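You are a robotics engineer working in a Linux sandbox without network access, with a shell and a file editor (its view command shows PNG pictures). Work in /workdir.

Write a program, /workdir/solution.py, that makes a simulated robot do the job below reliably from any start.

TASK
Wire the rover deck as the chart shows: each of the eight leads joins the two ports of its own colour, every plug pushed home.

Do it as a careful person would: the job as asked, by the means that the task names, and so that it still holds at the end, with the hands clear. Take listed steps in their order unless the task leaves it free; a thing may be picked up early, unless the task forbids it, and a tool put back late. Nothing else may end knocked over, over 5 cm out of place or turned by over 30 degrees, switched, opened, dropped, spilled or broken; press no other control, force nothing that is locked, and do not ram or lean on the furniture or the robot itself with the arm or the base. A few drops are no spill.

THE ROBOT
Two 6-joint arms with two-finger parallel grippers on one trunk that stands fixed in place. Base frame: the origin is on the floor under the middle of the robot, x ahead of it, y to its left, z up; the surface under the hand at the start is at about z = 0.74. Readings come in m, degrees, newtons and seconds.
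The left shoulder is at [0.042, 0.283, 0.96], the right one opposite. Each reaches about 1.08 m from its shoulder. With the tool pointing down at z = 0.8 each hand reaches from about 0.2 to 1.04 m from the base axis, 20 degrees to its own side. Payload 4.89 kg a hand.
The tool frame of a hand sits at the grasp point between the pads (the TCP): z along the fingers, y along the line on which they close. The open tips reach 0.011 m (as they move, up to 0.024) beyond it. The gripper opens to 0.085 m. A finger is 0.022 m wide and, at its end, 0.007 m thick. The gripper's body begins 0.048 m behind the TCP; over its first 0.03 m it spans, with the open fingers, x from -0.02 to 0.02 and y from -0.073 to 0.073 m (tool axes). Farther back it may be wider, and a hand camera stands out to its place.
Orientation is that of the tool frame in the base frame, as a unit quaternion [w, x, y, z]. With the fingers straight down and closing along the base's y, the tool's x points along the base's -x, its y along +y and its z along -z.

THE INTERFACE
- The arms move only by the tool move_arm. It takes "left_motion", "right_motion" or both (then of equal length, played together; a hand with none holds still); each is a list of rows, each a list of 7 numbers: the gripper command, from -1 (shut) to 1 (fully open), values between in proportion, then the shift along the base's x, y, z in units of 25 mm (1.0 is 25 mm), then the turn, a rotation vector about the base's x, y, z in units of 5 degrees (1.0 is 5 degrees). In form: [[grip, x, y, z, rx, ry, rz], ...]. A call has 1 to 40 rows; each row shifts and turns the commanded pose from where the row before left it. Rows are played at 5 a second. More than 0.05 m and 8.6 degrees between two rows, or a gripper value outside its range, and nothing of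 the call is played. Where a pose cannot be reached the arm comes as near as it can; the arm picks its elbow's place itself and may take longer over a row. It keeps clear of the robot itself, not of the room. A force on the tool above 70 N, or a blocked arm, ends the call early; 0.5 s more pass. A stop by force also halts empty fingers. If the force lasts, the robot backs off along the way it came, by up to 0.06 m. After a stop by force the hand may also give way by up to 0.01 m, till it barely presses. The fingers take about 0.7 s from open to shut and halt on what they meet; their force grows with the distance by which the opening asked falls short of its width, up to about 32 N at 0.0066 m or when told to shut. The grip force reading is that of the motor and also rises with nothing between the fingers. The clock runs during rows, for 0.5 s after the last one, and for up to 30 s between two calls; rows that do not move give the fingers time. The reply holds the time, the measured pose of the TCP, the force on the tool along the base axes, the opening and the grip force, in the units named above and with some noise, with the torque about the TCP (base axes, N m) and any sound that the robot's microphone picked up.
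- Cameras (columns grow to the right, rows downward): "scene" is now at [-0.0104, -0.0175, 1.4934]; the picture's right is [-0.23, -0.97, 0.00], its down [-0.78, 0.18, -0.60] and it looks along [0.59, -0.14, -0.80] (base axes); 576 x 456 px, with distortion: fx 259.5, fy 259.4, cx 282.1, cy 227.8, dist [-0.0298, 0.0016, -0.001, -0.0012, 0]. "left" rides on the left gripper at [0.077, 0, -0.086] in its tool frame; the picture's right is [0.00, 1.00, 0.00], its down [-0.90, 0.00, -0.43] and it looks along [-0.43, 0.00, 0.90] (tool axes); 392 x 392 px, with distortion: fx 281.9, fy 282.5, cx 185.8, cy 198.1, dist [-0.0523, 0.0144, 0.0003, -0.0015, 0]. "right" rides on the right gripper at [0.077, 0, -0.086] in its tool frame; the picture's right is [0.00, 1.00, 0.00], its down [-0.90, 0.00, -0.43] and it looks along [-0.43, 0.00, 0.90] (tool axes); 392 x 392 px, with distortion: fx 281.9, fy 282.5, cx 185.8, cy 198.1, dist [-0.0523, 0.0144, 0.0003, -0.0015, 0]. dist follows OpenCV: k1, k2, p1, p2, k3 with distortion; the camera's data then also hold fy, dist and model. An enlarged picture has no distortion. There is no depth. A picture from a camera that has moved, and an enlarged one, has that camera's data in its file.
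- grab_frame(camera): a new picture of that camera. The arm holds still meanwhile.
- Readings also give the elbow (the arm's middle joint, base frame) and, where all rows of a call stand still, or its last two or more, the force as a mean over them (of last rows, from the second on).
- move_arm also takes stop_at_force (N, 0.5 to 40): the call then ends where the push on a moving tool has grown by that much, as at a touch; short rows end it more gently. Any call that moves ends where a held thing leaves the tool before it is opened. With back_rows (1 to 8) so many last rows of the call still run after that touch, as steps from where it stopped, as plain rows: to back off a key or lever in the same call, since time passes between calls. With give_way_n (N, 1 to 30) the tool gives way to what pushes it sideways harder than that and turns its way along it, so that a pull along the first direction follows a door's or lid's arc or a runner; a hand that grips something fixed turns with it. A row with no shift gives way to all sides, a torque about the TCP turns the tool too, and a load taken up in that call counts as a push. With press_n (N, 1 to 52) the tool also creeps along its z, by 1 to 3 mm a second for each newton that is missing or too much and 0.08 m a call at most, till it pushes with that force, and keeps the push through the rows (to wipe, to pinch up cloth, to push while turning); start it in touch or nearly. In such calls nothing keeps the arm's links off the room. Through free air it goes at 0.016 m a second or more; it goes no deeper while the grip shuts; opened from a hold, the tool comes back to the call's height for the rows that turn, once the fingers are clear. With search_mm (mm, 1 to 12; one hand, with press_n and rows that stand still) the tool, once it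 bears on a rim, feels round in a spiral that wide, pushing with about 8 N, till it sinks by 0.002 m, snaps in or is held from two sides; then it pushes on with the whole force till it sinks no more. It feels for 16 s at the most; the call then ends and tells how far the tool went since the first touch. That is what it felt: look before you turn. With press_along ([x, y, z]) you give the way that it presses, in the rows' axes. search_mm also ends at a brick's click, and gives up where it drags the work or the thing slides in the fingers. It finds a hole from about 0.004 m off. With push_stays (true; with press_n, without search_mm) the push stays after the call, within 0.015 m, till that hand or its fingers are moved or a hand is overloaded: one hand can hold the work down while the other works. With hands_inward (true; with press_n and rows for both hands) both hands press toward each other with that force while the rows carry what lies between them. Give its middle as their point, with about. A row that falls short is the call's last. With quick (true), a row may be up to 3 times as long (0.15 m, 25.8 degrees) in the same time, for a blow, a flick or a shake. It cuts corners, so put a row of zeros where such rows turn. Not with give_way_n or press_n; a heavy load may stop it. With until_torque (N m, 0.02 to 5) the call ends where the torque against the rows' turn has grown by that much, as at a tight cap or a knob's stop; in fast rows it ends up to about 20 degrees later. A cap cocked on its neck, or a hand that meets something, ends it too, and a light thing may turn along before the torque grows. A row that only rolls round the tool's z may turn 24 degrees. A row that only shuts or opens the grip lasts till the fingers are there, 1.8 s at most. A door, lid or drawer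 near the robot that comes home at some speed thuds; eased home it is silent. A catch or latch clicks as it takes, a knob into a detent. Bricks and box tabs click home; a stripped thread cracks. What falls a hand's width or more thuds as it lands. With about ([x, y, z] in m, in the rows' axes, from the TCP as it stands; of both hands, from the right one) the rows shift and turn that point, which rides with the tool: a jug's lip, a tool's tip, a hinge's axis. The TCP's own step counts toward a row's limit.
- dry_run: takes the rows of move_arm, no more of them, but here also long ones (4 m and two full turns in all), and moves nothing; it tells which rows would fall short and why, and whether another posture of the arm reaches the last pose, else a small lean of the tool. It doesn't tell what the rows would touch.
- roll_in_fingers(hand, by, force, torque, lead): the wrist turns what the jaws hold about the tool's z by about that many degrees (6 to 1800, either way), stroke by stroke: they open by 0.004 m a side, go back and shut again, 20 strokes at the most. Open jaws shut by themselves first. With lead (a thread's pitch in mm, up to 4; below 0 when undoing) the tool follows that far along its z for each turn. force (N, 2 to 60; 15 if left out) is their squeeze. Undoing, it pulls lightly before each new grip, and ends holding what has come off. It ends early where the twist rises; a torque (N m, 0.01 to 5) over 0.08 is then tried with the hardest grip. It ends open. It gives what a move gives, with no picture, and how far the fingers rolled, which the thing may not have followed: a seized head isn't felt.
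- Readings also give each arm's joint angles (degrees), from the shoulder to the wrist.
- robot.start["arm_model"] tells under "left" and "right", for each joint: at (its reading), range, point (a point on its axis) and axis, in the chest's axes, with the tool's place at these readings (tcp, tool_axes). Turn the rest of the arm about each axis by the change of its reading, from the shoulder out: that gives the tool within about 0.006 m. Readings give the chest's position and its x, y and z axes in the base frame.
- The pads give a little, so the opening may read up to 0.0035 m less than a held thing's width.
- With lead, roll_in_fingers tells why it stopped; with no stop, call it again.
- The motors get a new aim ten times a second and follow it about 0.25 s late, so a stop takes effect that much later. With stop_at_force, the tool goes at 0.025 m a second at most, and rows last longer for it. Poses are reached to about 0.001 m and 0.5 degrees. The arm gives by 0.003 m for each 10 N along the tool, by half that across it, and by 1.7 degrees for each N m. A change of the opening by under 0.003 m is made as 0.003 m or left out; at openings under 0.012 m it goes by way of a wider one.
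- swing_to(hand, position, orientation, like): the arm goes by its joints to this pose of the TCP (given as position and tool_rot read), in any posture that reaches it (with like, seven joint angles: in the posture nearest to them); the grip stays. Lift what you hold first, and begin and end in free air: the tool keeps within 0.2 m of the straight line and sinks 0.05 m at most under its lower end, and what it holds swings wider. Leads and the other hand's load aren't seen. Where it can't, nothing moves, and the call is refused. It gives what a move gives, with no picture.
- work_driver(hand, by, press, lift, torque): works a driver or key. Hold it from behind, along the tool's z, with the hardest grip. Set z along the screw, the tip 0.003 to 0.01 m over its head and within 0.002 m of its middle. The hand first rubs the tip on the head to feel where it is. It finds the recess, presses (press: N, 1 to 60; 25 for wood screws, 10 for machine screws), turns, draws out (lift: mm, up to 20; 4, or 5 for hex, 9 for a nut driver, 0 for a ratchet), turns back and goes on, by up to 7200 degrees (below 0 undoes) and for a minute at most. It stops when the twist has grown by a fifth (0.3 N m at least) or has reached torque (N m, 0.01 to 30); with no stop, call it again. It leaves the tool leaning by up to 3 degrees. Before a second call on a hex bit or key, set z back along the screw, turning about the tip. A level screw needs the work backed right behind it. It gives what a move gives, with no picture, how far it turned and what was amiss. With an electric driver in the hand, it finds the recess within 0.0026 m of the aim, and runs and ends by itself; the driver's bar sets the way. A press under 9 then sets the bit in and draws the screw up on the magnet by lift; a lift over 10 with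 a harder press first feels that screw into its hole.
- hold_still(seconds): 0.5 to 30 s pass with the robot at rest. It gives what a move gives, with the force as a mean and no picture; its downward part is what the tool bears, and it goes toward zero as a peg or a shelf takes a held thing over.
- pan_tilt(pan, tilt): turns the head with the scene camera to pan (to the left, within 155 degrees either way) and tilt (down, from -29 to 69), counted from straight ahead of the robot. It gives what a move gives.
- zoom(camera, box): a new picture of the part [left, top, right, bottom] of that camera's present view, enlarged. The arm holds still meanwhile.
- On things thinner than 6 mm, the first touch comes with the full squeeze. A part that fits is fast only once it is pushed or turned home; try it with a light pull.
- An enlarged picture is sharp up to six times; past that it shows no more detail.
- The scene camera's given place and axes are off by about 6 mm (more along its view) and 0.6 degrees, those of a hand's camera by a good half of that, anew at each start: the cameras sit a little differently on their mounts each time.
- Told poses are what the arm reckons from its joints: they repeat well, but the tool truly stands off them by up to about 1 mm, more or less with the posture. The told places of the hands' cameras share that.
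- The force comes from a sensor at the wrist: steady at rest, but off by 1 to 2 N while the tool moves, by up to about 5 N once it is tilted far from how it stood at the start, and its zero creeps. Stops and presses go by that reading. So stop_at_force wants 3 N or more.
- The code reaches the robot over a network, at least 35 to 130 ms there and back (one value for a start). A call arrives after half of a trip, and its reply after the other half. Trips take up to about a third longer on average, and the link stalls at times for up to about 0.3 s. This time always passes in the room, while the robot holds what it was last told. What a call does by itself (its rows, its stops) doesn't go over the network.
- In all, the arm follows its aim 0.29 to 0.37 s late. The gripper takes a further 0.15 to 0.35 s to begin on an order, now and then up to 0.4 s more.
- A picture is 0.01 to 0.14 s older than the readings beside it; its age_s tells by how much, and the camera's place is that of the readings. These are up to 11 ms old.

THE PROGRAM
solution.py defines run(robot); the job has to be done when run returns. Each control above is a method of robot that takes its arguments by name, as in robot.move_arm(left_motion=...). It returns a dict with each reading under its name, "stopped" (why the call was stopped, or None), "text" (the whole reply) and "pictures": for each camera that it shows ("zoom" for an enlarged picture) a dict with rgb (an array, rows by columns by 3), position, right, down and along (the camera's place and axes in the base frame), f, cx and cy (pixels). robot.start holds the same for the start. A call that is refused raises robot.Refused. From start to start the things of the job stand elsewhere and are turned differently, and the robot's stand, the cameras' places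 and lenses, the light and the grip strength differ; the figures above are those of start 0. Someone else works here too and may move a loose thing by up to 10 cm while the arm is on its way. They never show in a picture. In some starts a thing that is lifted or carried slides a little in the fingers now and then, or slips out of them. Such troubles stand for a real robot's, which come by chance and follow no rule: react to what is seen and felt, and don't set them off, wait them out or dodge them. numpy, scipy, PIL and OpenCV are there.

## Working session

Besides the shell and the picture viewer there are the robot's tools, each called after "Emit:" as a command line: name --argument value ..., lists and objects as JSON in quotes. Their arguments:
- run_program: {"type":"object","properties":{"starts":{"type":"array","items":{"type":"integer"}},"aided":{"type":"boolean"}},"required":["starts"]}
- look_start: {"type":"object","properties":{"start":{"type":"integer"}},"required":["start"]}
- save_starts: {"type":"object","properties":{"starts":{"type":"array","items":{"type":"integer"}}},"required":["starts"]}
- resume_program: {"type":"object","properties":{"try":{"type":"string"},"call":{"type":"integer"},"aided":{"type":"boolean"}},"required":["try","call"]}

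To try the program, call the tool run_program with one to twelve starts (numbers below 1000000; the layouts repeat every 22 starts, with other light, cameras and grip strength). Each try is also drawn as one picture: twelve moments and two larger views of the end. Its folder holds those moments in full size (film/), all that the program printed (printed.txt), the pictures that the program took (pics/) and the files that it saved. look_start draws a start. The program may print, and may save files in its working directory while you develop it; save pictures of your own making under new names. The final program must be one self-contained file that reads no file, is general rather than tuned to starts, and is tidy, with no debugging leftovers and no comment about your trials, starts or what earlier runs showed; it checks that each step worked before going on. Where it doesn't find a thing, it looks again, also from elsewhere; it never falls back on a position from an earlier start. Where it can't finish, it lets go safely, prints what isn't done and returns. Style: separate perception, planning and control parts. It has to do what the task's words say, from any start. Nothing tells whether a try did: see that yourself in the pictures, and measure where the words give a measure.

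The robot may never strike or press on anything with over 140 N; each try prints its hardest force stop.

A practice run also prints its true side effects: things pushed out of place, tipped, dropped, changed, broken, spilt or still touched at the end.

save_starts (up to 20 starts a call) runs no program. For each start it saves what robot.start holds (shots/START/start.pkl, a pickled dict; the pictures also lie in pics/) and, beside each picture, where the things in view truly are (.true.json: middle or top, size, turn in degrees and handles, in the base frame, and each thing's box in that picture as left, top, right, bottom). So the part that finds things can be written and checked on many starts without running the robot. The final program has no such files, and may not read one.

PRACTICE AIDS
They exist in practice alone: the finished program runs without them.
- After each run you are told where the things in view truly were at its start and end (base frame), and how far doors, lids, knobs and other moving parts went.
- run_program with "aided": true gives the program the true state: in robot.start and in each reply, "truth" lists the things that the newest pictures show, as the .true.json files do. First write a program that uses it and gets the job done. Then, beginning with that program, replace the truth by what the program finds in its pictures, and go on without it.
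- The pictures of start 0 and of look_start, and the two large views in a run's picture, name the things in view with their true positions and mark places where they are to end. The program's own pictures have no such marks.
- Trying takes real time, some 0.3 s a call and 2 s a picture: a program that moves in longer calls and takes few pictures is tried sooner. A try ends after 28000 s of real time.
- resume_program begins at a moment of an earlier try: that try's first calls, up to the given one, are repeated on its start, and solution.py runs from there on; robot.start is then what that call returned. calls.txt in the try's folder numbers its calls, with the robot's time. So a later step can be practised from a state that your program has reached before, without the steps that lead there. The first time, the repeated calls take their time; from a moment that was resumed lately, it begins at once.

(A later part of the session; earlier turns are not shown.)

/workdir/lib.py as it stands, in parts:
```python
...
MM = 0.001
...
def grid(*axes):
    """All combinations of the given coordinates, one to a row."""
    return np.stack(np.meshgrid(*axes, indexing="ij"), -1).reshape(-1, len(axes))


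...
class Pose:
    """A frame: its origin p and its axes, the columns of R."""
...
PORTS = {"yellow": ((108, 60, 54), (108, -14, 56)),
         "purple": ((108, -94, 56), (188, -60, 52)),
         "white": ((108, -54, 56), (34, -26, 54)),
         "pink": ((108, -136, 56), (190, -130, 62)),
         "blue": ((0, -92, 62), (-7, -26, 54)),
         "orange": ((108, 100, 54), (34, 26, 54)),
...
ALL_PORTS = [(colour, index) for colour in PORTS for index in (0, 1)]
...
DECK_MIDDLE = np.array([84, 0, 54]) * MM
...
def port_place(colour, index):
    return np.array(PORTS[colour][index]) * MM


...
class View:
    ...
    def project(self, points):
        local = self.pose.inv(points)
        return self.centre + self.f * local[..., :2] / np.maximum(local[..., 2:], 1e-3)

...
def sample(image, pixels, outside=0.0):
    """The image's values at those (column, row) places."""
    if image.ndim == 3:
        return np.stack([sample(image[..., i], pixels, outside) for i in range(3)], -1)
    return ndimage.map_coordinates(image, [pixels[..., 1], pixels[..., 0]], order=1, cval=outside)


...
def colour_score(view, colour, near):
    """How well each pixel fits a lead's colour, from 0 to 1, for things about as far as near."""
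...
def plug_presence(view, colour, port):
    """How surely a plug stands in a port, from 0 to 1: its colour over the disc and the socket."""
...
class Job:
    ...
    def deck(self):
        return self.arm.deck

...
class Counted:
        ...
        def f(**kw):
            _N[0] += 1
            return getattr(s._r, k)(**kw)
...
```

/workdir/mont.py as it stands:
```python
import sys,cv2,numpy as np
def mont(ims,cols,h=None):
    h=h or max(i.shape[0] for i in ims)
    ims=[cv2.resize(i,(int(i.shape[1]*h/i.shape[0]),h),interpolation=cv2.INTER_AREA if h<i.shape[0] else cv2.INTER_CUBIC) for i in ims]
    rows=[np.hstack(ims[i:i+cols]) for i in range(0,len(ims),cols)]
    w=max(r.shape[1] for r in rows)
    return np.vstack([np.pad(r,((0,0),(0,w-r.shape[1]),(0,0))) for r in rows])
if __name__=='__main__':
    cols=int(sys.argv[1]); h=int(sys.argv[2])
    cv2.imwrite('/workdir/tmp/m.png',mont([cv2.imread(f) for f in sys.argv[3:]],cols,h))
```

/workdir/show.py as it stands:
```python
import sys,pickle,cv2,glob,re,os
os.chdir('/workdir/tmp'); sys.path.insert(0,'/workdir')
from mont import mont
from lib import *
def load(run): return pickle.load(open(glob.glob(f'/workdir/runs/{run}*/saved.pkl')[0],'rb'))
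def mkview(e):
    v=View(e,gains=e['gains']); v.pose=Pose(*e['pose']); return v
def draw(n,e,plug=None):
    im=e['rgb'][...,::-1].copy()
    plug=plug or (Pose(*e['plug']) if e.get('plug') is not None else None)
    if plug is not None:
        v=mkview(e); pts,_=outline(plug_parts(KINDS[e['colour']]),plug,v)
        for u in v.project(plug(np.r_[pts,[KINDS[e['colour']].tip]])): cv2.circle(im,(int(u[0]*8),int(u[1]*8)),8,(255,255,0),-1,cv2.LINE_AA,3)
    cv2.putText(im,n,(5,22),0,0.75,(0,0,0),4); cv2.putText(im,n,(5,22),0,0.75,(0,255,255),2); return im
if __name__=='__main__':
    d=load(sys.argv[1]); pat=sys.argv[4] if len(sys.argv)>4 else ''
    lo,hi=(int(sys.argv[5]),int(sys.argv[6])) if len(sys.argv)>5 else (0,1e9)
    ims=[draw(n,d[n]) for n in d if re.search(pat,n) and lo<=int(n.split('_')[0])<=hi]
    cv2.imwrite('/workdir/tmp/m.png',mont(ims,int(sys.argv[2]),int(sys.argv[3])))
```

```bash
cd /workdir && cat src/e3.py src/e4.py src/e5.py src/e6.py; cat final.py mk.sh ed.py sm.sh lg.sh gaps.py t_end.py; ls; ls runs 2>/dev/null | tail -40
```

```text
def run(robot):
    try: exp(Counted(robot))
    finally: dump()
def exp(robot):
    L = Arm(robot, 'left'); keep('start', View(robot.start['pictures']['left'])); keep('g0', L.camera.whole)
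    def g(n): v = View(robot.grab_frame(camera='left')['pictures']['left']); keep(n, v); trace(n, v.raw.mean(), np.median(v.raw))
    def z(n, box=None): v = L.camera.view(box); keep(n, v); trace(n, v.raw.mean(), np.median(v.raw))
    L.move(viewpoint(L.mount, np.array([0.36, 0.33, 0.74]), 0.3), settle=1)
    B = [150, 100, 250, 200]
    z('z1'); z('zs', B); z('zs', B); robot.hold_still(seconds=5); z('zs', B); g('g1'); z('zs', B); g('g2'); z('zs', B)
    L.move(viewpoint(L.mount, np.array([0.45, 0.6, 0.74]), 0.25), settle=1); z('z2'); g('g3'); z('z3')
    L.move(viewpoint(L.mount, np.array([0.36, 0.33, 0.74]), 0.3), settle=1); z('zs', B)
    L.move(viewpoint(L.mount, np.array([0.36, 0.33, 0.74]), 0.3, 0, -30), settle=1); z('zt', B)
def run(robot):
    try: exp(Counted(robot))
    finally: dump()
def exp(robot):
    side = 'right'
    arm = Arm(robot, side); arm.opening = 0; hover = arm.pose
    held = held_pose(45, 5 * MM, 0); f0 = arm.force
    def rep(name):
        trace(name, (arm.pose(held.p) - hover(held.p)) / MM, 'rot', round(angle_between(arm.pose.axis, hover.axis), 1), 'F', arm.force - f0, 'T', np.array(arm.reading[side + '_torque']), 'grip', arm.reading[side + '_grip_force'], arm.sounds); s = arm.sounds; arm.sounds = ''; return 'snap' in s
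    def back():
        arm.move(arm.pose.shifted(0.012 * Z), speed=0.02); arm.move(hover, speed=0.02); arm.move(hover, speed=0.02); rep(' back')
    tip = hover(held(FLAT.tip))
    for name, n, rot, shift in (('plain14', 14, np.eye(3), 0 * X), ('pitch+6', 26, turn(Y, 6), 1.5 * MM * X), ('pitch-6', 26, turn(Y, -6), -1.5 * MM * Y), ('yaw5', 26, turn(Z, 5), 0 * X)):
        arm.move(hover.turned(rot, tip).shifted(shift), speed=0.02)
        about = [float(v) for v in arm.pose(held(FLAT.tip)) - arm.pose.p]
        arm.play([STILL] * 2, press_n=n, press_along=[0, 0, -1], search_mm=5, about=about); rep(name); trace(tool_angles(side, arm.pose), arm.reading['t']); back()
def run(robot):
    try: exp(Counted(robot))
    finally: dump()
def exp(robot):
    side = 'right'
    arm = Arm(robot, side); arm.opening = 0; hover = arm.pose
    held = held_pose(45, 5 * MM, 0); f0 = arm.force; lean = toward(heading(-hover.axis)); lat = np.cross(Z, lean)
    def press(force, n, **o):
        t0 = arm.reading['t']
        arm.play([STILL] * n, press_n=force, press_along=[0, 0, -1], about=(arm.pose(held(FLAT.tip)) - arm.pose.p).tolist(), **o)
        s = arm.sounds; arm.sounds = ''; d = (arm.pose(held.p) - hover(held.p)) / MM + [0, 0, 14]
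        trace('R  ', force, list(o), d.round(1), 'rot', round(angle_between(arm.pose.axis, hover.axis), 1), 'F', arm.force - f0, round(arm.reading['t'] - t0, 1), s); return d[2], 'snap' in s
    def back():
        arm.move(arm.pose.shifted(0.012 * Z), speed=0.02); arm.move(hover, speed=0.02); arm.sounds = ''
    for a, b, o in ((0, 0, {}), (1.5, 0, {}), (-1.5, 0.7, {}), (0, 0, dict(give_way_n=3)), (-1.5, 0.7, dict(give_way_n=3)), (3.5, 0, {}), (-3, -1, {})):
        arm.move(hover.shifted((a * lean + b * lat) * MM), speed=0.02); trace('R', a, b)
        gap, _ = press(7, 6)
        if gap < 6.5: gap, ok = press(26, 6, **o)
        else: gap, ok = press(26, 2, search_mm=5)
        if not ok and gap < 6.5: press(32, 6)
        back()
def run(robot):
    robot = Counted(robot)
    side = 'left' if robot.start['left_position'][2] < 0.95 else 'right'
    arm = Arm(robot, side); arm.opening = 0
    v = arm.look_at(arm.pose(np.array([-4, 0, 25]) * MM), 0.036)
    colour = colour_of(Pose(arm.pose(np.array([-4, 0, 25]) * MM), DOWN), v); kind = KINDS[colour]
    tip = np.array([-5, 0, 26]) * MM + arm.pose.R.T @ (-kind.tip)
    hover = arm.pose; lean = toward(heading(-hover.axis)); f0 = arm.force
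    p0 = hover(tip) - (kind.pin_length + 5 * MM) * Z; B = np.array([lean, np.cross(Z, lean), Z])
    def rep(name):
        d = B @ (arm.pose(tip) - p0)
        print(colour, name, (d / MM).round(1), (B @ (arm.force - f0)).round(), arm.sounds); return d[2]
    arm.press(tip, 7, 6); rep('7')
    keep('stuck', arm.look_at(p0 + 0.02 * Z, 0.03))
    for n, s in ((5, 1), (10, -1), (5, 1)):
        arm.play([np.r_[0, 0, 0, Z * 2 * s]] * n, press_n=8, press_along=[0, 0, -1], about=(arm.pose.R @ tip).tolist()); gap = rep('twist %s' % arm.width)
        if gap < 7.5 * MM: break
    arm.press(tip, 26, 6); rep('26')
    arm.press(tip, 3, 5); rep('3')
    dump()
import re
s=''.join(open('/workdir/src/'+p).read() for p in ('p1_model.py','p2_perception.py','p3_planning.py','p4_control.py','p5_job.py'))
out=[l for l in s.split('\n') if not re.match(r'\s*(trace\(|trace_move\(|keep\(|for view in views: keep\(|finally: dump\(\))',l)]
s='\n'.join(out).replace('Counted(robot)','robot').rstrip()+'\n'
compile(s,'solution.py','exec')
assert not re.search(r'trace|keep\(|dump|truth',s)
open('/workdir/final_solution.py','w').write(s)
print(len(out),'lines; longest',max(map(len,out)))
#!/bin/sh
cd /workdir/src && cat p1_model.py p2_perception.py p3_planning.py p4_control.py $( [ -f p5_job.py ] && echo p5_job.py ) dev.py > ../lib.py && cat ../lib.py "$@" > ../solution.py
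def sub(path, old, new, count=1):
    path='/workdir/src/'+path
    s=open(path).read(); assert old in s, (path, old[:60]); open(path,'w').write(s.replace(old,new,count))
def between(path, a, b, new):
    path='/workdir/src/'+path
    s=open(path).read(); i=s.index(a); j=s.index(b,i) if b else len(s); open(path,'w').write(s[:i]+new+s[j:])
P1,P2,P3,P4,P5='p1_model.py','p2_perception.py','p3_planning.py','p4_control.py','p5_job.py'
#!/bin/sh
# summary of troubles
for d in /workdir/runs/$1*; do echo "-- $(basename $d) $(tail -1 $d/log.txt | cut -c1-60)"; grep -E "TROUBLE|EMPTY|UNPLUG|pinch|gap [0-9]" $d/log.txt | grep -v "snap$" | sed 's/  */ /g; s/\[ /[/g; s/TROUBLE/T/' | cut -c1-${W:-90} | head -${2:-12}; done
#!/bin/sh
# usage: lg.sh run from to [m]
f=$(ls -d /workdir/runs/$1)/log.txt
awk -v a=${2:-0} -v b=${3:-99999} '{n=substr($1,2)+0; if(n>=a&&n<=b)print}' $f | grep -v "spot\|fit_deck$( [ -z "$4" ] && echo '\| mv \|approach')" | sed 's/  */ /g; s/\[ /[/g' | cut -c1-${W:-130}
import re,sys,glob,numpy as np
rows=[]
for f in sorted(glob.glob(f'/workdir/runs/{sys.argv[1]}*/log.txt')):
    meas=None; prev=None
    for l in open(f):
        if '==== PLUG' in l: c=l.split()[3]; n=l.count(','); meas=None; prev=None
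        if '] measured ' in l:
            meas=l.split('measured')[1].strip()
            if prev is not None: prev.append(meas); prev=None
        if ' insertion ' in l: lean=l.split()[-1]
        if ' gap 26' in l:
            g=np.array(re.search(r'\] gap 26 \[(.*?)\]',l).group(1).split(),float); a=np.radians(float(lean))
            r=[f[18:-8][5:],l.split()[0],c+('1' if not n else '0'),bool(meas),round(g[0]*np.cos(a)+g[1]*np.sin(a),1),round(-g[0]*np.sin(a)+g[1]*np.cos(a),1),g[2],'snap' in l]; rows.append(r); prev=None if r[-1] else r
        if ' gap 30' in l: rows[-1].append('32:'+str('snap' in l))
for m in (False,True):
    for fl in (False,True):
        s=[r for r in rows if r[3]==m and (r[2][:2] in('pu','pi'))==fl]
        if s: a=np.array([r[4:7] for r in s]); print('measured',m,'flat',fl,len(s),'ok',sum(r[7] for r in s),a.mean(0).round(1),a.std(0).round(1),'max ok along',max(r[4] for r in s if r[7]),min(r[4] for r in s if r[7]))
for r in rows:
    if not r[7]: print(*r)
from show import *
import lib
E=[];S=[]
for f in sorted(glob.glob(f'/workdir/runs/{sys.argv[1]}*/saved.pkl')):
    d=pickle.load(open(f,'rb'))
    for n,e in d.items():
        if 'end' not in n: continue
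        v=mkview(e); deck=Pose(*e['deck'])
        for p in ALL_PORTS:
            port=deck(port_place(*p)); s=plug_presence(v,p[0],port); u=v.project(port+0.012*Z); h=int(0.035*v.scale(port))
            (S if p in e['seated'] else E).append((s,f[23:-10]+':'+n[:-4]+p[0][:2]+str(p[1]),cv2.getRectSubPix(e['rgb'][...,::-1].copy(),(2*h,2*h),tuple(map(float,u)))))
S.sort(key=lambda r:r[0]); E.sort(key=lambda r:-r[0])
print(len(S),[(round(r[0],2),r[1]) for r in S[:12]]); print(len(E),[(round(r[0],2),r[1]) for r in E[:12]])
ims=[]
for r in S[:8]+E[:8]:
    im=cv2.resize(r[2],(200,200),interpolation=cv2.INTER_CUBIC); cv2.putText(im,'%s %.2f'%(r[1],r[0]),(3,15),0,0.5,(0,255,255),1); ims.append(im)
cv2.imwrite('/workdir/tmp/m.png',mont(ims,8,200))
base.py
col.py
e.py
ed.py
ends.py
final.py
final_solution.py
gaps.py
land.py
lg.sh
lib.py
log.txt
mk.sh
mont.py
pics
runs
shots
show.py
show2.py
skews.py
slants.py
sm.sh
solution.py
src
src_011
src_012
src_016
src_019
src_020
src_old
start0
t_col.py
t_dbg.py
t_deck.py
t_end.py
t_exp.py
t_grid.py
t_held.py
t_lay.py
t_loc.py
t_pinch.py
t_plan.py
t_top.py
t_w.py
t_wh.py
t_x.py
tmp
tri.py
019_start14
019_start15
019_start5
019_start6
019_start7
019_start8
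019_start9
020_start1
020_start12
020_start13
020_start16
020_start17
020_start18
020_start19
020_start2
020_start3
020_start4
020_start8
021_start1029
021_start11009
021_start22011
021_start2204
021_start33019
021_start3308
021_start4414
021_start5502
021_start6601
021_start7710
021_start8806
021_start9903
022_start4414
023_start9903
024_start4414
025_start7710
026_start8806
027_start1029
028_start9903
029_start4414
030_start1029
031_start4414
```

```bash
cd /workdir && for d in runs/02[2-9]* runs/03*; do echo "-- $d"; head -c 900 $d/printed.txt; done; ls runs/030_start1029; grep -l "1.25" runs/0[23]*/*.py 2>/dev/null
```

```text
-- runs/022_start4414
start 338.5 [0. 0. 0.] [0. 0. 0.] [-1.8 -1.   0.8] 0.0176 
7 340.5 [ 0.1  -0.2  -4.91] [-0.   -0.47  0.  ] [-2.8 -1.7  7.7] 0.0176 
26 342.7 [ 0.59 -0.   -5.19] [-0.  -1.7  0. ] [-2.5 -2.1 25. ] 0.0176 
3 344.5 [ 0.83 -0.1  -4.85] [-0.   -0.36  0.  ] [-0.7 -1.2  3.6] 0.0176 
-- runs/023_start9903
start 183.8 [0. 0. 0.] [0. 0. 0.] [-2.5  1.   0. ] 0.0171 
7 185.7 [ 0.36  0.   -7.83] [ 0.   -0.41 -0.  ] [-1.8  1.1  6.8] 0.0171 
26 187.8 [  0.61  -0.12 -14.57] [-0.02 -1.74 -0.26] [-3.5  0.6 26. ] 0.0171 snap
3 189.5 [  0.43  -0.4  -14.65] [-0.06 -0.36 -0.15] [-1.8  2.3  3. ] 0.0171 snap
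-- runs/024_start4414
purple 0 7 [-0.1  0.2  9.1] [1. 1. 7.] 
purple 26 [-0.6 -0.1  8.9] [ 1.  1. 24.] 
purple -1.5 7 [-0.7 -0.1  9. ] [0. 1. 8.] 
purple 26 [-3.2 -0.4  8.1] [-0.  1. 24.] 
purple 1.5 7 [ 2.1 -0.1  7.9] [-4. -1.  7.] 
purple 26 [ 2.5 -0.1  7.8] [-0. -1. 25.] 
purple -3 7 [-1.1 -0.1  7.5] [ 2. -2.  5.] 
purple 26 [-2.9 -0.   6.4] [ 1. -2. 22.] 
purple rock [-4.2  0.1  3.9] [-3. -1. 21.] 
purple rock [-5.   0.   3.6] [-5. -1. 25.] 
purple rock [-4.2  0.1  1.9] [-3.  0. 24.] 
purple 3 [-2.8  0.6  1.8] [-3. -1.  3.] 
-- runs/025_start7710
white 0 7 [-2.3 -0.8 11.2] [-5. -1.  2.] 
white 26 [-1.8 -0.7  7.3] [-1.  3. 27.] 
white rock [ 0.  -1.   6.6] [ 7.  2. 27.] 
white rock [-0.9 -0.8  0.4] [ 0.  1. 20.] snap
white 3 [-0.8 -0.7  0.4] [-0. -0.  3.] snap
-- runs/026_start8806
white 0 7 [ 0.   0.3 15.3] [1. 1. 6.] 
white 26 [-0.   0.3 15.4] [ 4.  3. 25.] 
white -1.5 7 [-3.  -0.1 11.7] [-3.  1.  3.] 
white 26 [-3.2 -0.1  7.7] [ 2.  3. 24.] 
white rock [-1.5 -0.1  7. ] [ 7.  4. 27.] 
white rock [-2.6 -0.2  1.4] [-1.  3. 21.] snap
white 3 [-2.5 -0.2  1.4] [-1.  2.  2.] snap
-- runs/027_start1029
pink 0 7 [-0.1 -0.2  9.4] [ 1. -0.  8.] 
pink 26 [-0.   0.   9.2] [ 4.  1. 26.] 
pink -1.5 7 [-0.6 -0.4  9.2] [ 3. -1.  5.] 
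pink 26 [-0.6 -0.3  9.1] [ 3.  0. 25.] 
pink 1.5 7 [-0.3 -0.5  9.2] [-2.  1.  7.] 
pink 26 [-0.4 -0.2  9.1] [ 1.  1. 25.] 
pink -3 7 [-0.9 -0.2  9.1] [ 2. -1.  6.] 
pink 26 [-1.6 -0.1  9. ] [ 5. -1. 25.] 
pink 3 7 [2.2 0.2 9. ] [0. 1. 8.] 
pink 26 [2.2 0.2 9. ] [ 2.  1. 25.] 
pink 3 [2.1 0.3 9. ] [-0.  1.  3.] 
-- runs/028_start9903
pink 0 7 [-0.2 -0.1  7.8] [ 1. -0.  5.] 
pink 26 [-0.2 -0.3 -1.1] [ 2.  1. 11.] snap
pink 3 [-0.1 -0.3 -1.1] [-0.  0.  4.] snap
-- runs/029_start4414
purple 0 7 [-0.1  0.2  9.1] [1. 1. 7.] 
purple 26 [-0.6 -0.1  8.9] [ 1.  1. 25.] 
purple at [-1.2 -0.  14. ] [ 0.  0. -1.] 
purple -1.5 7 [-1.5 -0.2  8.9] [0. 1. 7.] 
purple 26 [-2.9  0.3  8.4] [ 1.  2. 26.] 
purple at [ 1.   0.1 13.8] [ 0. -0. -2.] 
purple 1.5 7 [0.6 0.  8.6] [ 0. -0.  7.] 
purple 26 [ 0.3 -1.1  8.4] [ 1.  1. 26.] 
purple at [-3.  -0.2 13.9] [-0.  0. -1.] 
purple -3 7 [-3.1  0.1  8.1] [1. 1. 8.] 
purple 26 [-4.   0.4  7.7] [ 1.  2. 24.] 
purple at [ 2.3 -0.1 14.2] [-0.  0. -1.] 
purple 3 7 [2.6 0.  7.5] [-0.  0.  7.] 
purple 26 [ 2.2 -0.5  7.1] [ 2.  1. 23.] 
purple 3 [ 2.3 -0.4  7.1] [-1. -0.  1.] 
-- runs/030_start1029
pink 0 7 [-0.1 -0.5  9.4] [0. 1. 6.] 
pink 26 [-0.  -0.2  9.2] [ 4.  1. 26.] 
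pink at [-1.1  0.1 14.1] [ 1.  0. -0.] 
pink -1.5 7 [-1.2  0.7  9.1] [1. 0. 8.] 
pink 26 [-1.4  0.5  9. ] [ 4. -1. 24.] 
pink at [ 1.2  0.2 14. ] [ 1. -0. -0.] 
pink 1.5 7 [1.3 0.3 9.2] [ 1. -0.  8.] 
pink 26 [1.1 0.2 9.1] [ 3.  0. 26.] 
pink at [-3.  -0.4 14.6] [ 1. -0. -0.] 
pink -3 7 [-3.2 -0.5  8.4] [-1. -1.  5.] 
pink 26 [-3.2 -1.   0.1] [ 0. -2. 20.] snap
pink 3 [-3.2 -1.2  0. ] [-0. -3.  5.] snap
-- runs/031_start4414
purple 7 [-0.   0.2  9. ] [0. 1. 5.] 
purple twist 0.0176 [-0.2 -0.2  9. ] [1. 0. 8.] 
purple twist 0.0172 [-0.7 -0.9  7.2] [-0. -1.  4.] 
purple 26 [-0.8 -1.   6.5] [ 2. -1. 26.] 
purple 3 [-0.7 -1.   6.4] [-2. -2.  2.] 
calls.txt
film
film.png
log.txt
pics
printed.txt
saved.pkl
solution.py
runs/024_start4414/solution.py
runs/025_start7710/solution.py
runs/026_start8806/solution.py
runs/027_start1029/solution.py
runs/028_start9903/solution.py
runs/029_start4414/solution.py
runs/030_start1029/solution.py
```

```bash
cd /workdir && python3 gaps.py 021; ./sm.sh 021 8
```

```text
measured True flat False 152 ok 143 [ 0.1 -0.1  1. ] [1.1 0.4 1.3] max ok along 1.6 -2.2
measured True flat True 54 ok 49 [-0.1 -0.2  0.8] [1.9 0.5 1.2] max ok along 1.1 -3.9
1029 [211] pink0 True 4.8 -0.2 6.04 False 32:False c(-6.1,28.3) a45 r0 -> c(-7.9,28.3) a39 r0 [46.34 39.62]
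22011 [568] white1 True -1.5 0.2 1.64 False 32:False c(-8.5,26.4) a38 r0 -> c(-9.1,27.2) a38 r0 [43.3  29.93]
4414 [187] purple0 True 8.2 -0.6 -2.15 False 32:False c(-6.3,29.1) a45 r0 -> c(-12.4,27.4) a48 r0 [61.09 48.1 ]
4414 [398] white0 True 1.4 0.1 4.5 False 32:False c(-3.7,24.5) a48 r0 -> c(-3.1,23.7) a45 r0 [28.75 14.45]
7710 [206] white0 True -1.0 0.2 8.08 False 32:False c(-2.8,23.0) a41 r0 -> c(-3.4,23.8) a50 r0 [ 0.81 23.45]
7710 [426] orange1 True 6.5 -0.6 3.97 False 32:True
7710 [514] green0 True -0.1 -0.7 2.65 False 32:True
8806 [164] white0 True -1.7 0.3 6.99 False 32:False c(-4.1,24.2) a42 r0 -> c(-4.1,24.2) a45 r0 [13.99 24.12]
9903 [89] purple0 True 6.3 -0.5 1.18 False 32:False c(-5.2,27.8) a45 r0 -> c(-10.9,24.6) a51 r0 [38.69 42.63]
9903 [145] purple1 True -0.0 -1.0 2.36 False 32:True
9903 [202] white1 True 5.2 0.2 9.02 False 32:False c(-11.9,32.4) a28 r0 -> c(-13.2,36.5) a25 r0 [14.36 -6.55]
9903 [220] white1 True -2.8 -0.2 5.39 False 32:True
9903 [255] pink0 True 0.8 0.7 1.53 False 32:False c(-6.2,27.4) a50 r0 -> c(-10.0,25.8) a53 r0 [41.63 39.95]
9903 [452] red0 True 4.0 -0.3 3.93 False 32:True
-- 021_start1029 [484] real time 1211.004 cpu 93.085
[184] pinch c(0.0,20.5) a-90 r180 27 [-1.0, 0.0, 0.0] [0. 100. 0.]
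[211] gap 26 [-4.8 0.32 6.04] 2 
[214] gap 30 [-1.3 0.8 3.7] 2 
[413] pinch c(-25.0,18.7) a90 r-0 12 [2.0, 0.0, 0.0] [-35. 60.62 0. ]
[452] pinch c(0.0,18.0) a75 r-1 22 [-71.0, 0.0, 0.0] None
-- 021_start11009 [538] real time 1292.809 cpu 102.771
[53] T yellow the lead slipped out of the fingers
[83] UNPLUG ('yellow', 0)
[249] pinch c(-25.0,23.0) a-90 r-170 17 [2.0, 0.0, -10.0] None
[467] pinch c(-9.0,18.6) a90 r-0 22 [4.0, 0.0, 0.0] [-18.12 67.61 0. ]
[506] pinch c(0.0,18.0) a74 r-2 22 [-74.0, 0.0, 0.0] None
-- 021_start22011 [584] real time 1392.477 cpu 112.539
[196] pinch c(0.0,23.4) a90 r-10 24 [-7.0, 0.0, -10.0] [-35. 60.62 0. ]
[303] EMPTY white 1
[442] pinch c(0.0,18.0) a73 r-0 22 [-74.0, 0.0, 0.0] None
[532] UNPLUG ('white', 0)
[568] gap 26 [0.59 1.41 1.64] 1 
[571] gap 30 [1.03 0.78 1.51] 1 
-- 021_start2204 [530] real time 1311.825 cpu 102.63
[190] pinch c(-9.0,20.2) a90 r-0 27 [-13.0, 0.0, 0.0] [-25. 43.3 0. ]
[259] pinch c(-48.0,18.7) a-90 r180 14 [-13.0, 0.0, 0.0] [-60.62 -35. 0. ]
[305] pinch c(0.0,18.0) a76 r17 24 [65.0, 0.0, 0.0] None
[453] pinch c(-0.0,21.7) a90 r10 23 [3.0, 0.0, 10.0] [18.12 67.61 0. ]
[498] pinch c(0.0,18.0) a72 r-2 22 [-67.0, 0.0, 0.0] None
-- 021_start33019 [526] real time 1295.756 cpu 100.415
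[137] pinch c(0.0,22.2) a90 r10 23 [2.0, 0.0, 10.0] [-35.36 -35.36 0. ]
[273] pinch c(-9.0,19.0) a90 r-0 22 [-11.0, 0.0, 0.0] [-0. -50. 0.]
[448] pinch c(9.0,19.0) a-90 r180 18 [6.0, 0.0, 0.0] [12.94 48.3 0. ]
[494] pinch c(0.0,18.0) a80 r-1 22 [-74.0, 0.0, 0.0] None
-- 021_start3308 [493] real time 1212.362 cpu 95.091
[184] pinch c(0.0,23.7) a90 r-10 21 [-3.0, -0.0, -10.0] [-35. 60.62 0. ]
[253] pinch c(-25.0,19.2) a90 r-0 16 [-1.0, 0.0, 0.0] [-35. -60.62 0. ]
[422] pinch c(0.0,18.8) a90 r-0 22 [-2.0, 0.0, 0.0] [12.94 48.3 0. ]
[461] pinch c(0.0,18.0) a76 r1 22 [-72.0, 0.0, 0.0] None
-- 021_start4414 [806] real time 1739.357 cpu 143.178
[60] T yellow the fingers did not shut on what they were to take
[78] T yellow the fingers did not shut on what they were to take
[96] T yellow the fingers did not shut on what they were to take
[114] T yellow the fingers did not shut on what they were to take
[132] T yellow the fingers did not shut on what they were to take
[150] T yellow the fingers did not shut on what they were to take
[187] gap 26 [-8.2 0.59 -2.15] 3 
[190] gap 30 [-1.54 0.75 -3.28] 1 
-- 021_start5502 [480] real time 1270.281 cpu 91.876
[137] pinch c(-59.9,19.1) a-90 r180 14 [-20.0, 0.0, 0.0] None
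[261] pinch c(0.0,19.1) a90 r-0 22 [5.0, 0.0, 0.0] [-0. -50. 0.]
[448] pinch c(0.0,18.0) a79 r-2 22 [-74.0, 0.0, 0.0] None
-- 021_start6601 [515] real time 1276.991 cpu 98.992
[143] pinch c(0.0,18.5) a-82 r-177 23 [6.0, 0.0, 0.0] None
[179] pinch c(0.0,18.7) a-90 r180 22 [5.0, 0.0, 0.0] None
[315] pinch c(-9.0,18.7) a90 r-0 22 [4.0, 0.0, 0.0] [-0. -50. 0.]
-- 021_start7710 [562] real time 1429.718 cpu 107.989
[143] pinch c(0.0,19.1) a-90 r180 22 [-6.0, 0.0, 0.0] [-67.61 18.12 0. ]
[177] pinch c(0.0,19.1) a-90 r180 22 [-2.0, 0.0, 0.0] None
[206] gap 26 [0.95 -0.23 8.08] 2 
[209] gap 30 [1.19 -0.19 8.02] 2 
[261] pinch c(-25.0,20.6) a90 r-0 18 [-6.0, 0.0, 0.0] [-25. 43.3 0. ]
[330] pinch c(-18.0,19.1) a90 r-0 22 [-3.0, 0.0, 0.0] [-0. -70. 0.]
[426] gap 26 [-5.33 3.79 3.97] 1 
[514] gap 26 [-0.26 0.68 2.65] 1 
-- 021_start8806 [490] real time 1229.304 cpu 94.063
[131] pinch c(0.0,19.1) a90 r-0 22 [-3.0, 0.0, 0.0] [-12.94 -48.3 0. ]
[164] gap 26 [1.7 -0.34 6.99] 2 
[167] gap 30 [2.07 -0.33 6.25] 2 
[419] pinch c(-25.0,18.6) a90 r-0 16 [2.0, 0.0, 0.0] [0. 70. 0.]
[458] pinch c(0.0,18.0) a76 r-1 22 [-73.0, 0.0, 0.0] None
-- 021_start9903 [554] real time 1460.435 cpu 98.218
[89] gap 26 [-6.3 0.46 1.18] 2 
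[92] gap 30 [1.62 0.34 -3.78] 1 
[98] T purple the plug sits badly in the fingers
[145] gap 26 [-0.98 0.03 2.36] 2 
[202] gap 26 [-5.08 1.11 9.02] 1 
[205] gap 30 [2.09 1.17 6.42] 1 
[220] gap 26 [1.85 2.07 5.39] 2 
[255] gap 26 [-0.84 -0.71 1.53] 2 
```

```bash
cd /workdir && tail -32 runs/025_start7710/solution.py; echo ......; tail -30 runs/030_start1029/solution.py; echo; W=170 ./lg.sh 021_start4414 180 260
```

```text
    out = []
    for colour, index in ALL_PORTS:
        want = job.port(colour, index); want[2] = TABLE_Z + (PORTS[colour][index][2] + 14) * MM
        ds = [np.array(e['centre']) - want for e in t if e['name'] == colour + ' plug']
        d = min(ds, key=np.linalg.norm) if ds else np.ones(3)
        out.append('%.0f/%.0f' % (np.hypot(*d[:2]) / MM, d[2] / MM))
    trace('FINAL', *out)
def run(robot):
    robot = Counted(robot)
    side = 'left' if robot.start['left_position'][2] < 0.95 else 'right'
    arm = Arm(robot, side); arm.opening = 0
    v = arm.look_at(arm.pose(np.array([-4, 0, 25]) * MM), 0.036)
    colour = colour_of(Pose(arm.pose(np.array([-4, 0, 25]) * MM), DOWN), v); kind = KINDS[colour]
    tip = np.array([-5, 0, 26]) * MM + arm.pose.R.T @ (-kind.tip)
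    hover = arm.pose; lean = toward(heading(-hover.axis)); f0 = arm.force
    p0 = hover(tip) - (kind.pin_length + 5 * MM) * Z; B = np.array([lean, np.cross(Z, lean), Z])
    def rep(name):
        d = B @ (arm.pose(tip) - p0)
        print(colour, name, (d / MM).round(1), (B @ (arm.force - f0)).round(), arm.sounds); return d[2]
    for off in (0, -1.5, 1.5, -3, 3):
        if off: arm.move(arm.pose.shifted(0.008 * Z), hover.shifted(off * MM * lean), speed=0.02)
        arm.press(tip, 7, 6); rep('%s 7' % off)
        arm.press(tip, 26, 6); gap = rep('26')
        if 'snap' in arm.sounds: break
        if gap < kind.pin_length - 2 * MM:
            ax = arm.pose.R[:, 1]
            for n, s in ((4, 1), (8, -1), (4, 1)):
                arm.play([np.r_[0, 0, 0, ax * 1.25 * s]] * n, press_n=26, press_along=[0, 0, -1], about=(arm.pose.R @ tip).tolist()); rep('rock')
                if 'snap' in arm.sounds: break
            break
    arm.press(tip, 3, 5); rep('3')
    dump()
......
        ds = [np.array(e['centre']) - want for e in t if e['name'] == colour + ' plug']
        d = min(ds, key=np.linalg.norm) if ds else np.ones(3)
        out.append('%.0f/%.0f' % (np.hypot(*d[:2]) / MM, d[2] / MM))
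    trace('FINAL', *out)
def run(robot):
    robot = Counted(robot)
    side = 'left' if robot.start['left_position'][2] < 0.95 else 'right'
    arm = Arm(robot, side); arm.opening = 0
    v = arm.look_at(arm.pose(np.array([-4, 0, 25]) * MM), 0.036)
    colour = colour_of(Pose(arm.pose(np.array([-4, 0, 25]) * MM), DOWN), v); kind = KINDS[colour]
    tip = np.array([-5, 0, 26]) * MM + arm.pose.R.T @ (-kind.tip)
    hover = arm.pose; lean = toward(heading(-hover.axis)); f0 = arm.force
    p0 = hover(tip) - (kind.pin_length + 5 * MM) * Z; B = np.array([lean, np.cross(Z, lean), Z])
    def rep(name):
        d = B @ (arm.pose(tip) - p0)
        print(colour, name, (d / MM).round(1), (B @ (arm.force - f0)).round(), arm.sounds); return d[2]
    for off in (0, -1.5, 1.5, -3, 3):
        if off:
            arm.move(arm.pose.shifted(0.014 * Z), speed=0.025, settle=1); arm.move(hover.shifted(off * MM * lean), speed=0.02, settle=1); rep('at')
        arm.press(tip, 7, 6); rep('%s 7' % off)
        arm.press(tip, 26, 6); gap = rep('26')
        if 'snap' in arm.sounds: break
        if gap < kind.pin_length - 2 * MM:
            ax = arm.pose.R[:, 1]
            for n, s in ((4, 1), (8, -1), (4, 1)):
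                arm.play([np.r_[0, 0, 0, ax * 1.25 * s]] * n, press_n=26, press_along=[0, 0, -1], about=(arm.pose.R @ tip).tolist()); rep('rock')
                if 'snap' in arm.sounds: break
            break
    arm.press(tip, 3, 5); rep('3')
    dump()

[183] measured c(-6.0,26.9) a45 r0 -> c(-6.3,29.1) a45 r0 [58.88 35.14]
[183] insertion 4.013 cable 270 lean 180
[187] gap 26 [-8.2 0.59 -2.15] 3 
[190] gap 30 [-1.54 0.75 -3.28] 1 
[196] measured c(-6.3,29.1) a45 r0 -> c(-12.4,27.4) a48 r0 [61.09 48.1 ]
[196] insertion inf cable 270 lean None
[196] TROUBLE purple the plug sits badly in the fingers
[196] put_down
[200] ==== PLUG purple [0, 1] 383.6
[210] located purple [-16. -368.5 8.7] yaw 99 pitch 1 roll -88 0.88
[210] grasp inf None cable 1
[216] located purple [173.9 -308. 7.9] yaw 28 pitch 1 roll -91 0.858
[216] grasp 12.605 ('c(-2.5,25.9) a55 r90', 21, [-153.0, 34.0, -2.0]) cable 9
[223] measured c(-2.5,25.9) a55 r90 -> c(-2.5,25.9) a58 r90 [57.17 44.4 ]
[223] insertion 13.471 cable 270 lean -90
[227] gap 26 [-0.1 1.17 1.43] 1 snap
[229] ==== PLUG purple [1] 455.6
[239] located purple [73.5 -174.1 -1.1] yaw 122 pitch 64 roll -33 0.304
[245] located purple [75.9 -177.2 3. ] yaw 130 pitch 69 roll -58 0.299
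[251] located purple [72.9 -175.5 -1.8] yaw 128 pitch 66 roll -56 0.244
```

```bash
cd /workdir && cp -r src src_021 && cat > t_end2.py <<'EOF'
from show import *
import lib
from multiprocessing import Pool
def one(f):
    d=pickle.load(open(f,'rb')); out=[]
    for n,e in d.items():
        if 'end' not in n: continue
        v=mkview(e); deck=Pose(*e['deck'])
        anyc=np.max([colour_score(v,c,deck(DECK_MIDDLE)) for c in PORTS],0)
        for p in ALL_PORTS:
            port=deck(port_place(*p)); s=plug_presence(v,p[0],port)
            socket = port + grid(np.arange(-3, 7, 0.5), [0], [0]) * MM
            a=float(sample(anyc,v.project(socket)).min())
            out.append((p in e['seated'],round(s,2),round(a,2),f[14:-10]+':'+n[:-4]+p[0][:2]+str(p[1])))
    return out
R=sum(Pool(4).map(one,sorted(sum([glob.glob(f'/workdir/runs/{r}*/saved.pkl') for r in sys.argv[1:]],[]))),[])
S=sorted(r[1:] for r in R if r[0]); E=sorted((r[1:] for r in R if not r[0]),reverse=True)
print(len(S),[r for r in S if r[0]<0.55]); print(len(E),E[:8]); print(sorted(E,key=lambda r:-r[1])[:12])
EOF
./mk.sh; nproc; time OMP_NUM_THREADS=1 python3 t_end2.py 020 021
```

```text
2
1888 [(0.0, 0.0, '021_start4414:319pu1'), (0.1, 1.0, '021_start22011:303wh1'), (0.49, 1.0, '021_start1029:303pu0'), (0.5, 1.0, '021_start1029:484pu0'), (0.51, 1.0, '021_start1029:168pu0'), (0.51, 1.0, '021_start1029:350pu0'), (0.51, 1.0, '021_start1029:397pu0'), (0.52, 1.0, '021_start1029:250pu0')]
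1328 [(0.35, 0.0, '020_start17:115gr1'), (0.34, 0.0, '020_start17:345gr1'), (0.33, 0.0, '020_start17:217gr1'), (0.33, 0.0, '020_start17:062gr1'), (0.32, 0.0, '020_start1:168bl0'), (0.32, 0.0, '020_start17:439gr1'), (0.32, 0.0, '020_start17:292gr1'), (0.31, 0.0, '020_start1:215bl0')]
[(0.08, 1.0, '021_start22011:356wh1'), (0.07, 1.0, '021_start22011:474wh1'), (0.07, 1.0, '021_start22011:403wh1'), (0.0, 1.0, '021_start22011:532wh1'), (0.0, 0.96, '021_start22011:548wh1'), (0.21, 0.81, '021_start22011:115pi1'), (0.21, 0.71, '021_start22011:115pi0'), (0.16, 0.55, '020_start2:062pi1'), (0.14, 0.47, '020_start17:115pi1'), (0.14, 0.45, '020_start19:136pi0'), (0.13, 0.42, '020_start4:115pi1'), (0.11, 0.37, '021_start11009:121pi1')]
real	0m24.726s
user	0m42.071s
sys	0m3.839s
```

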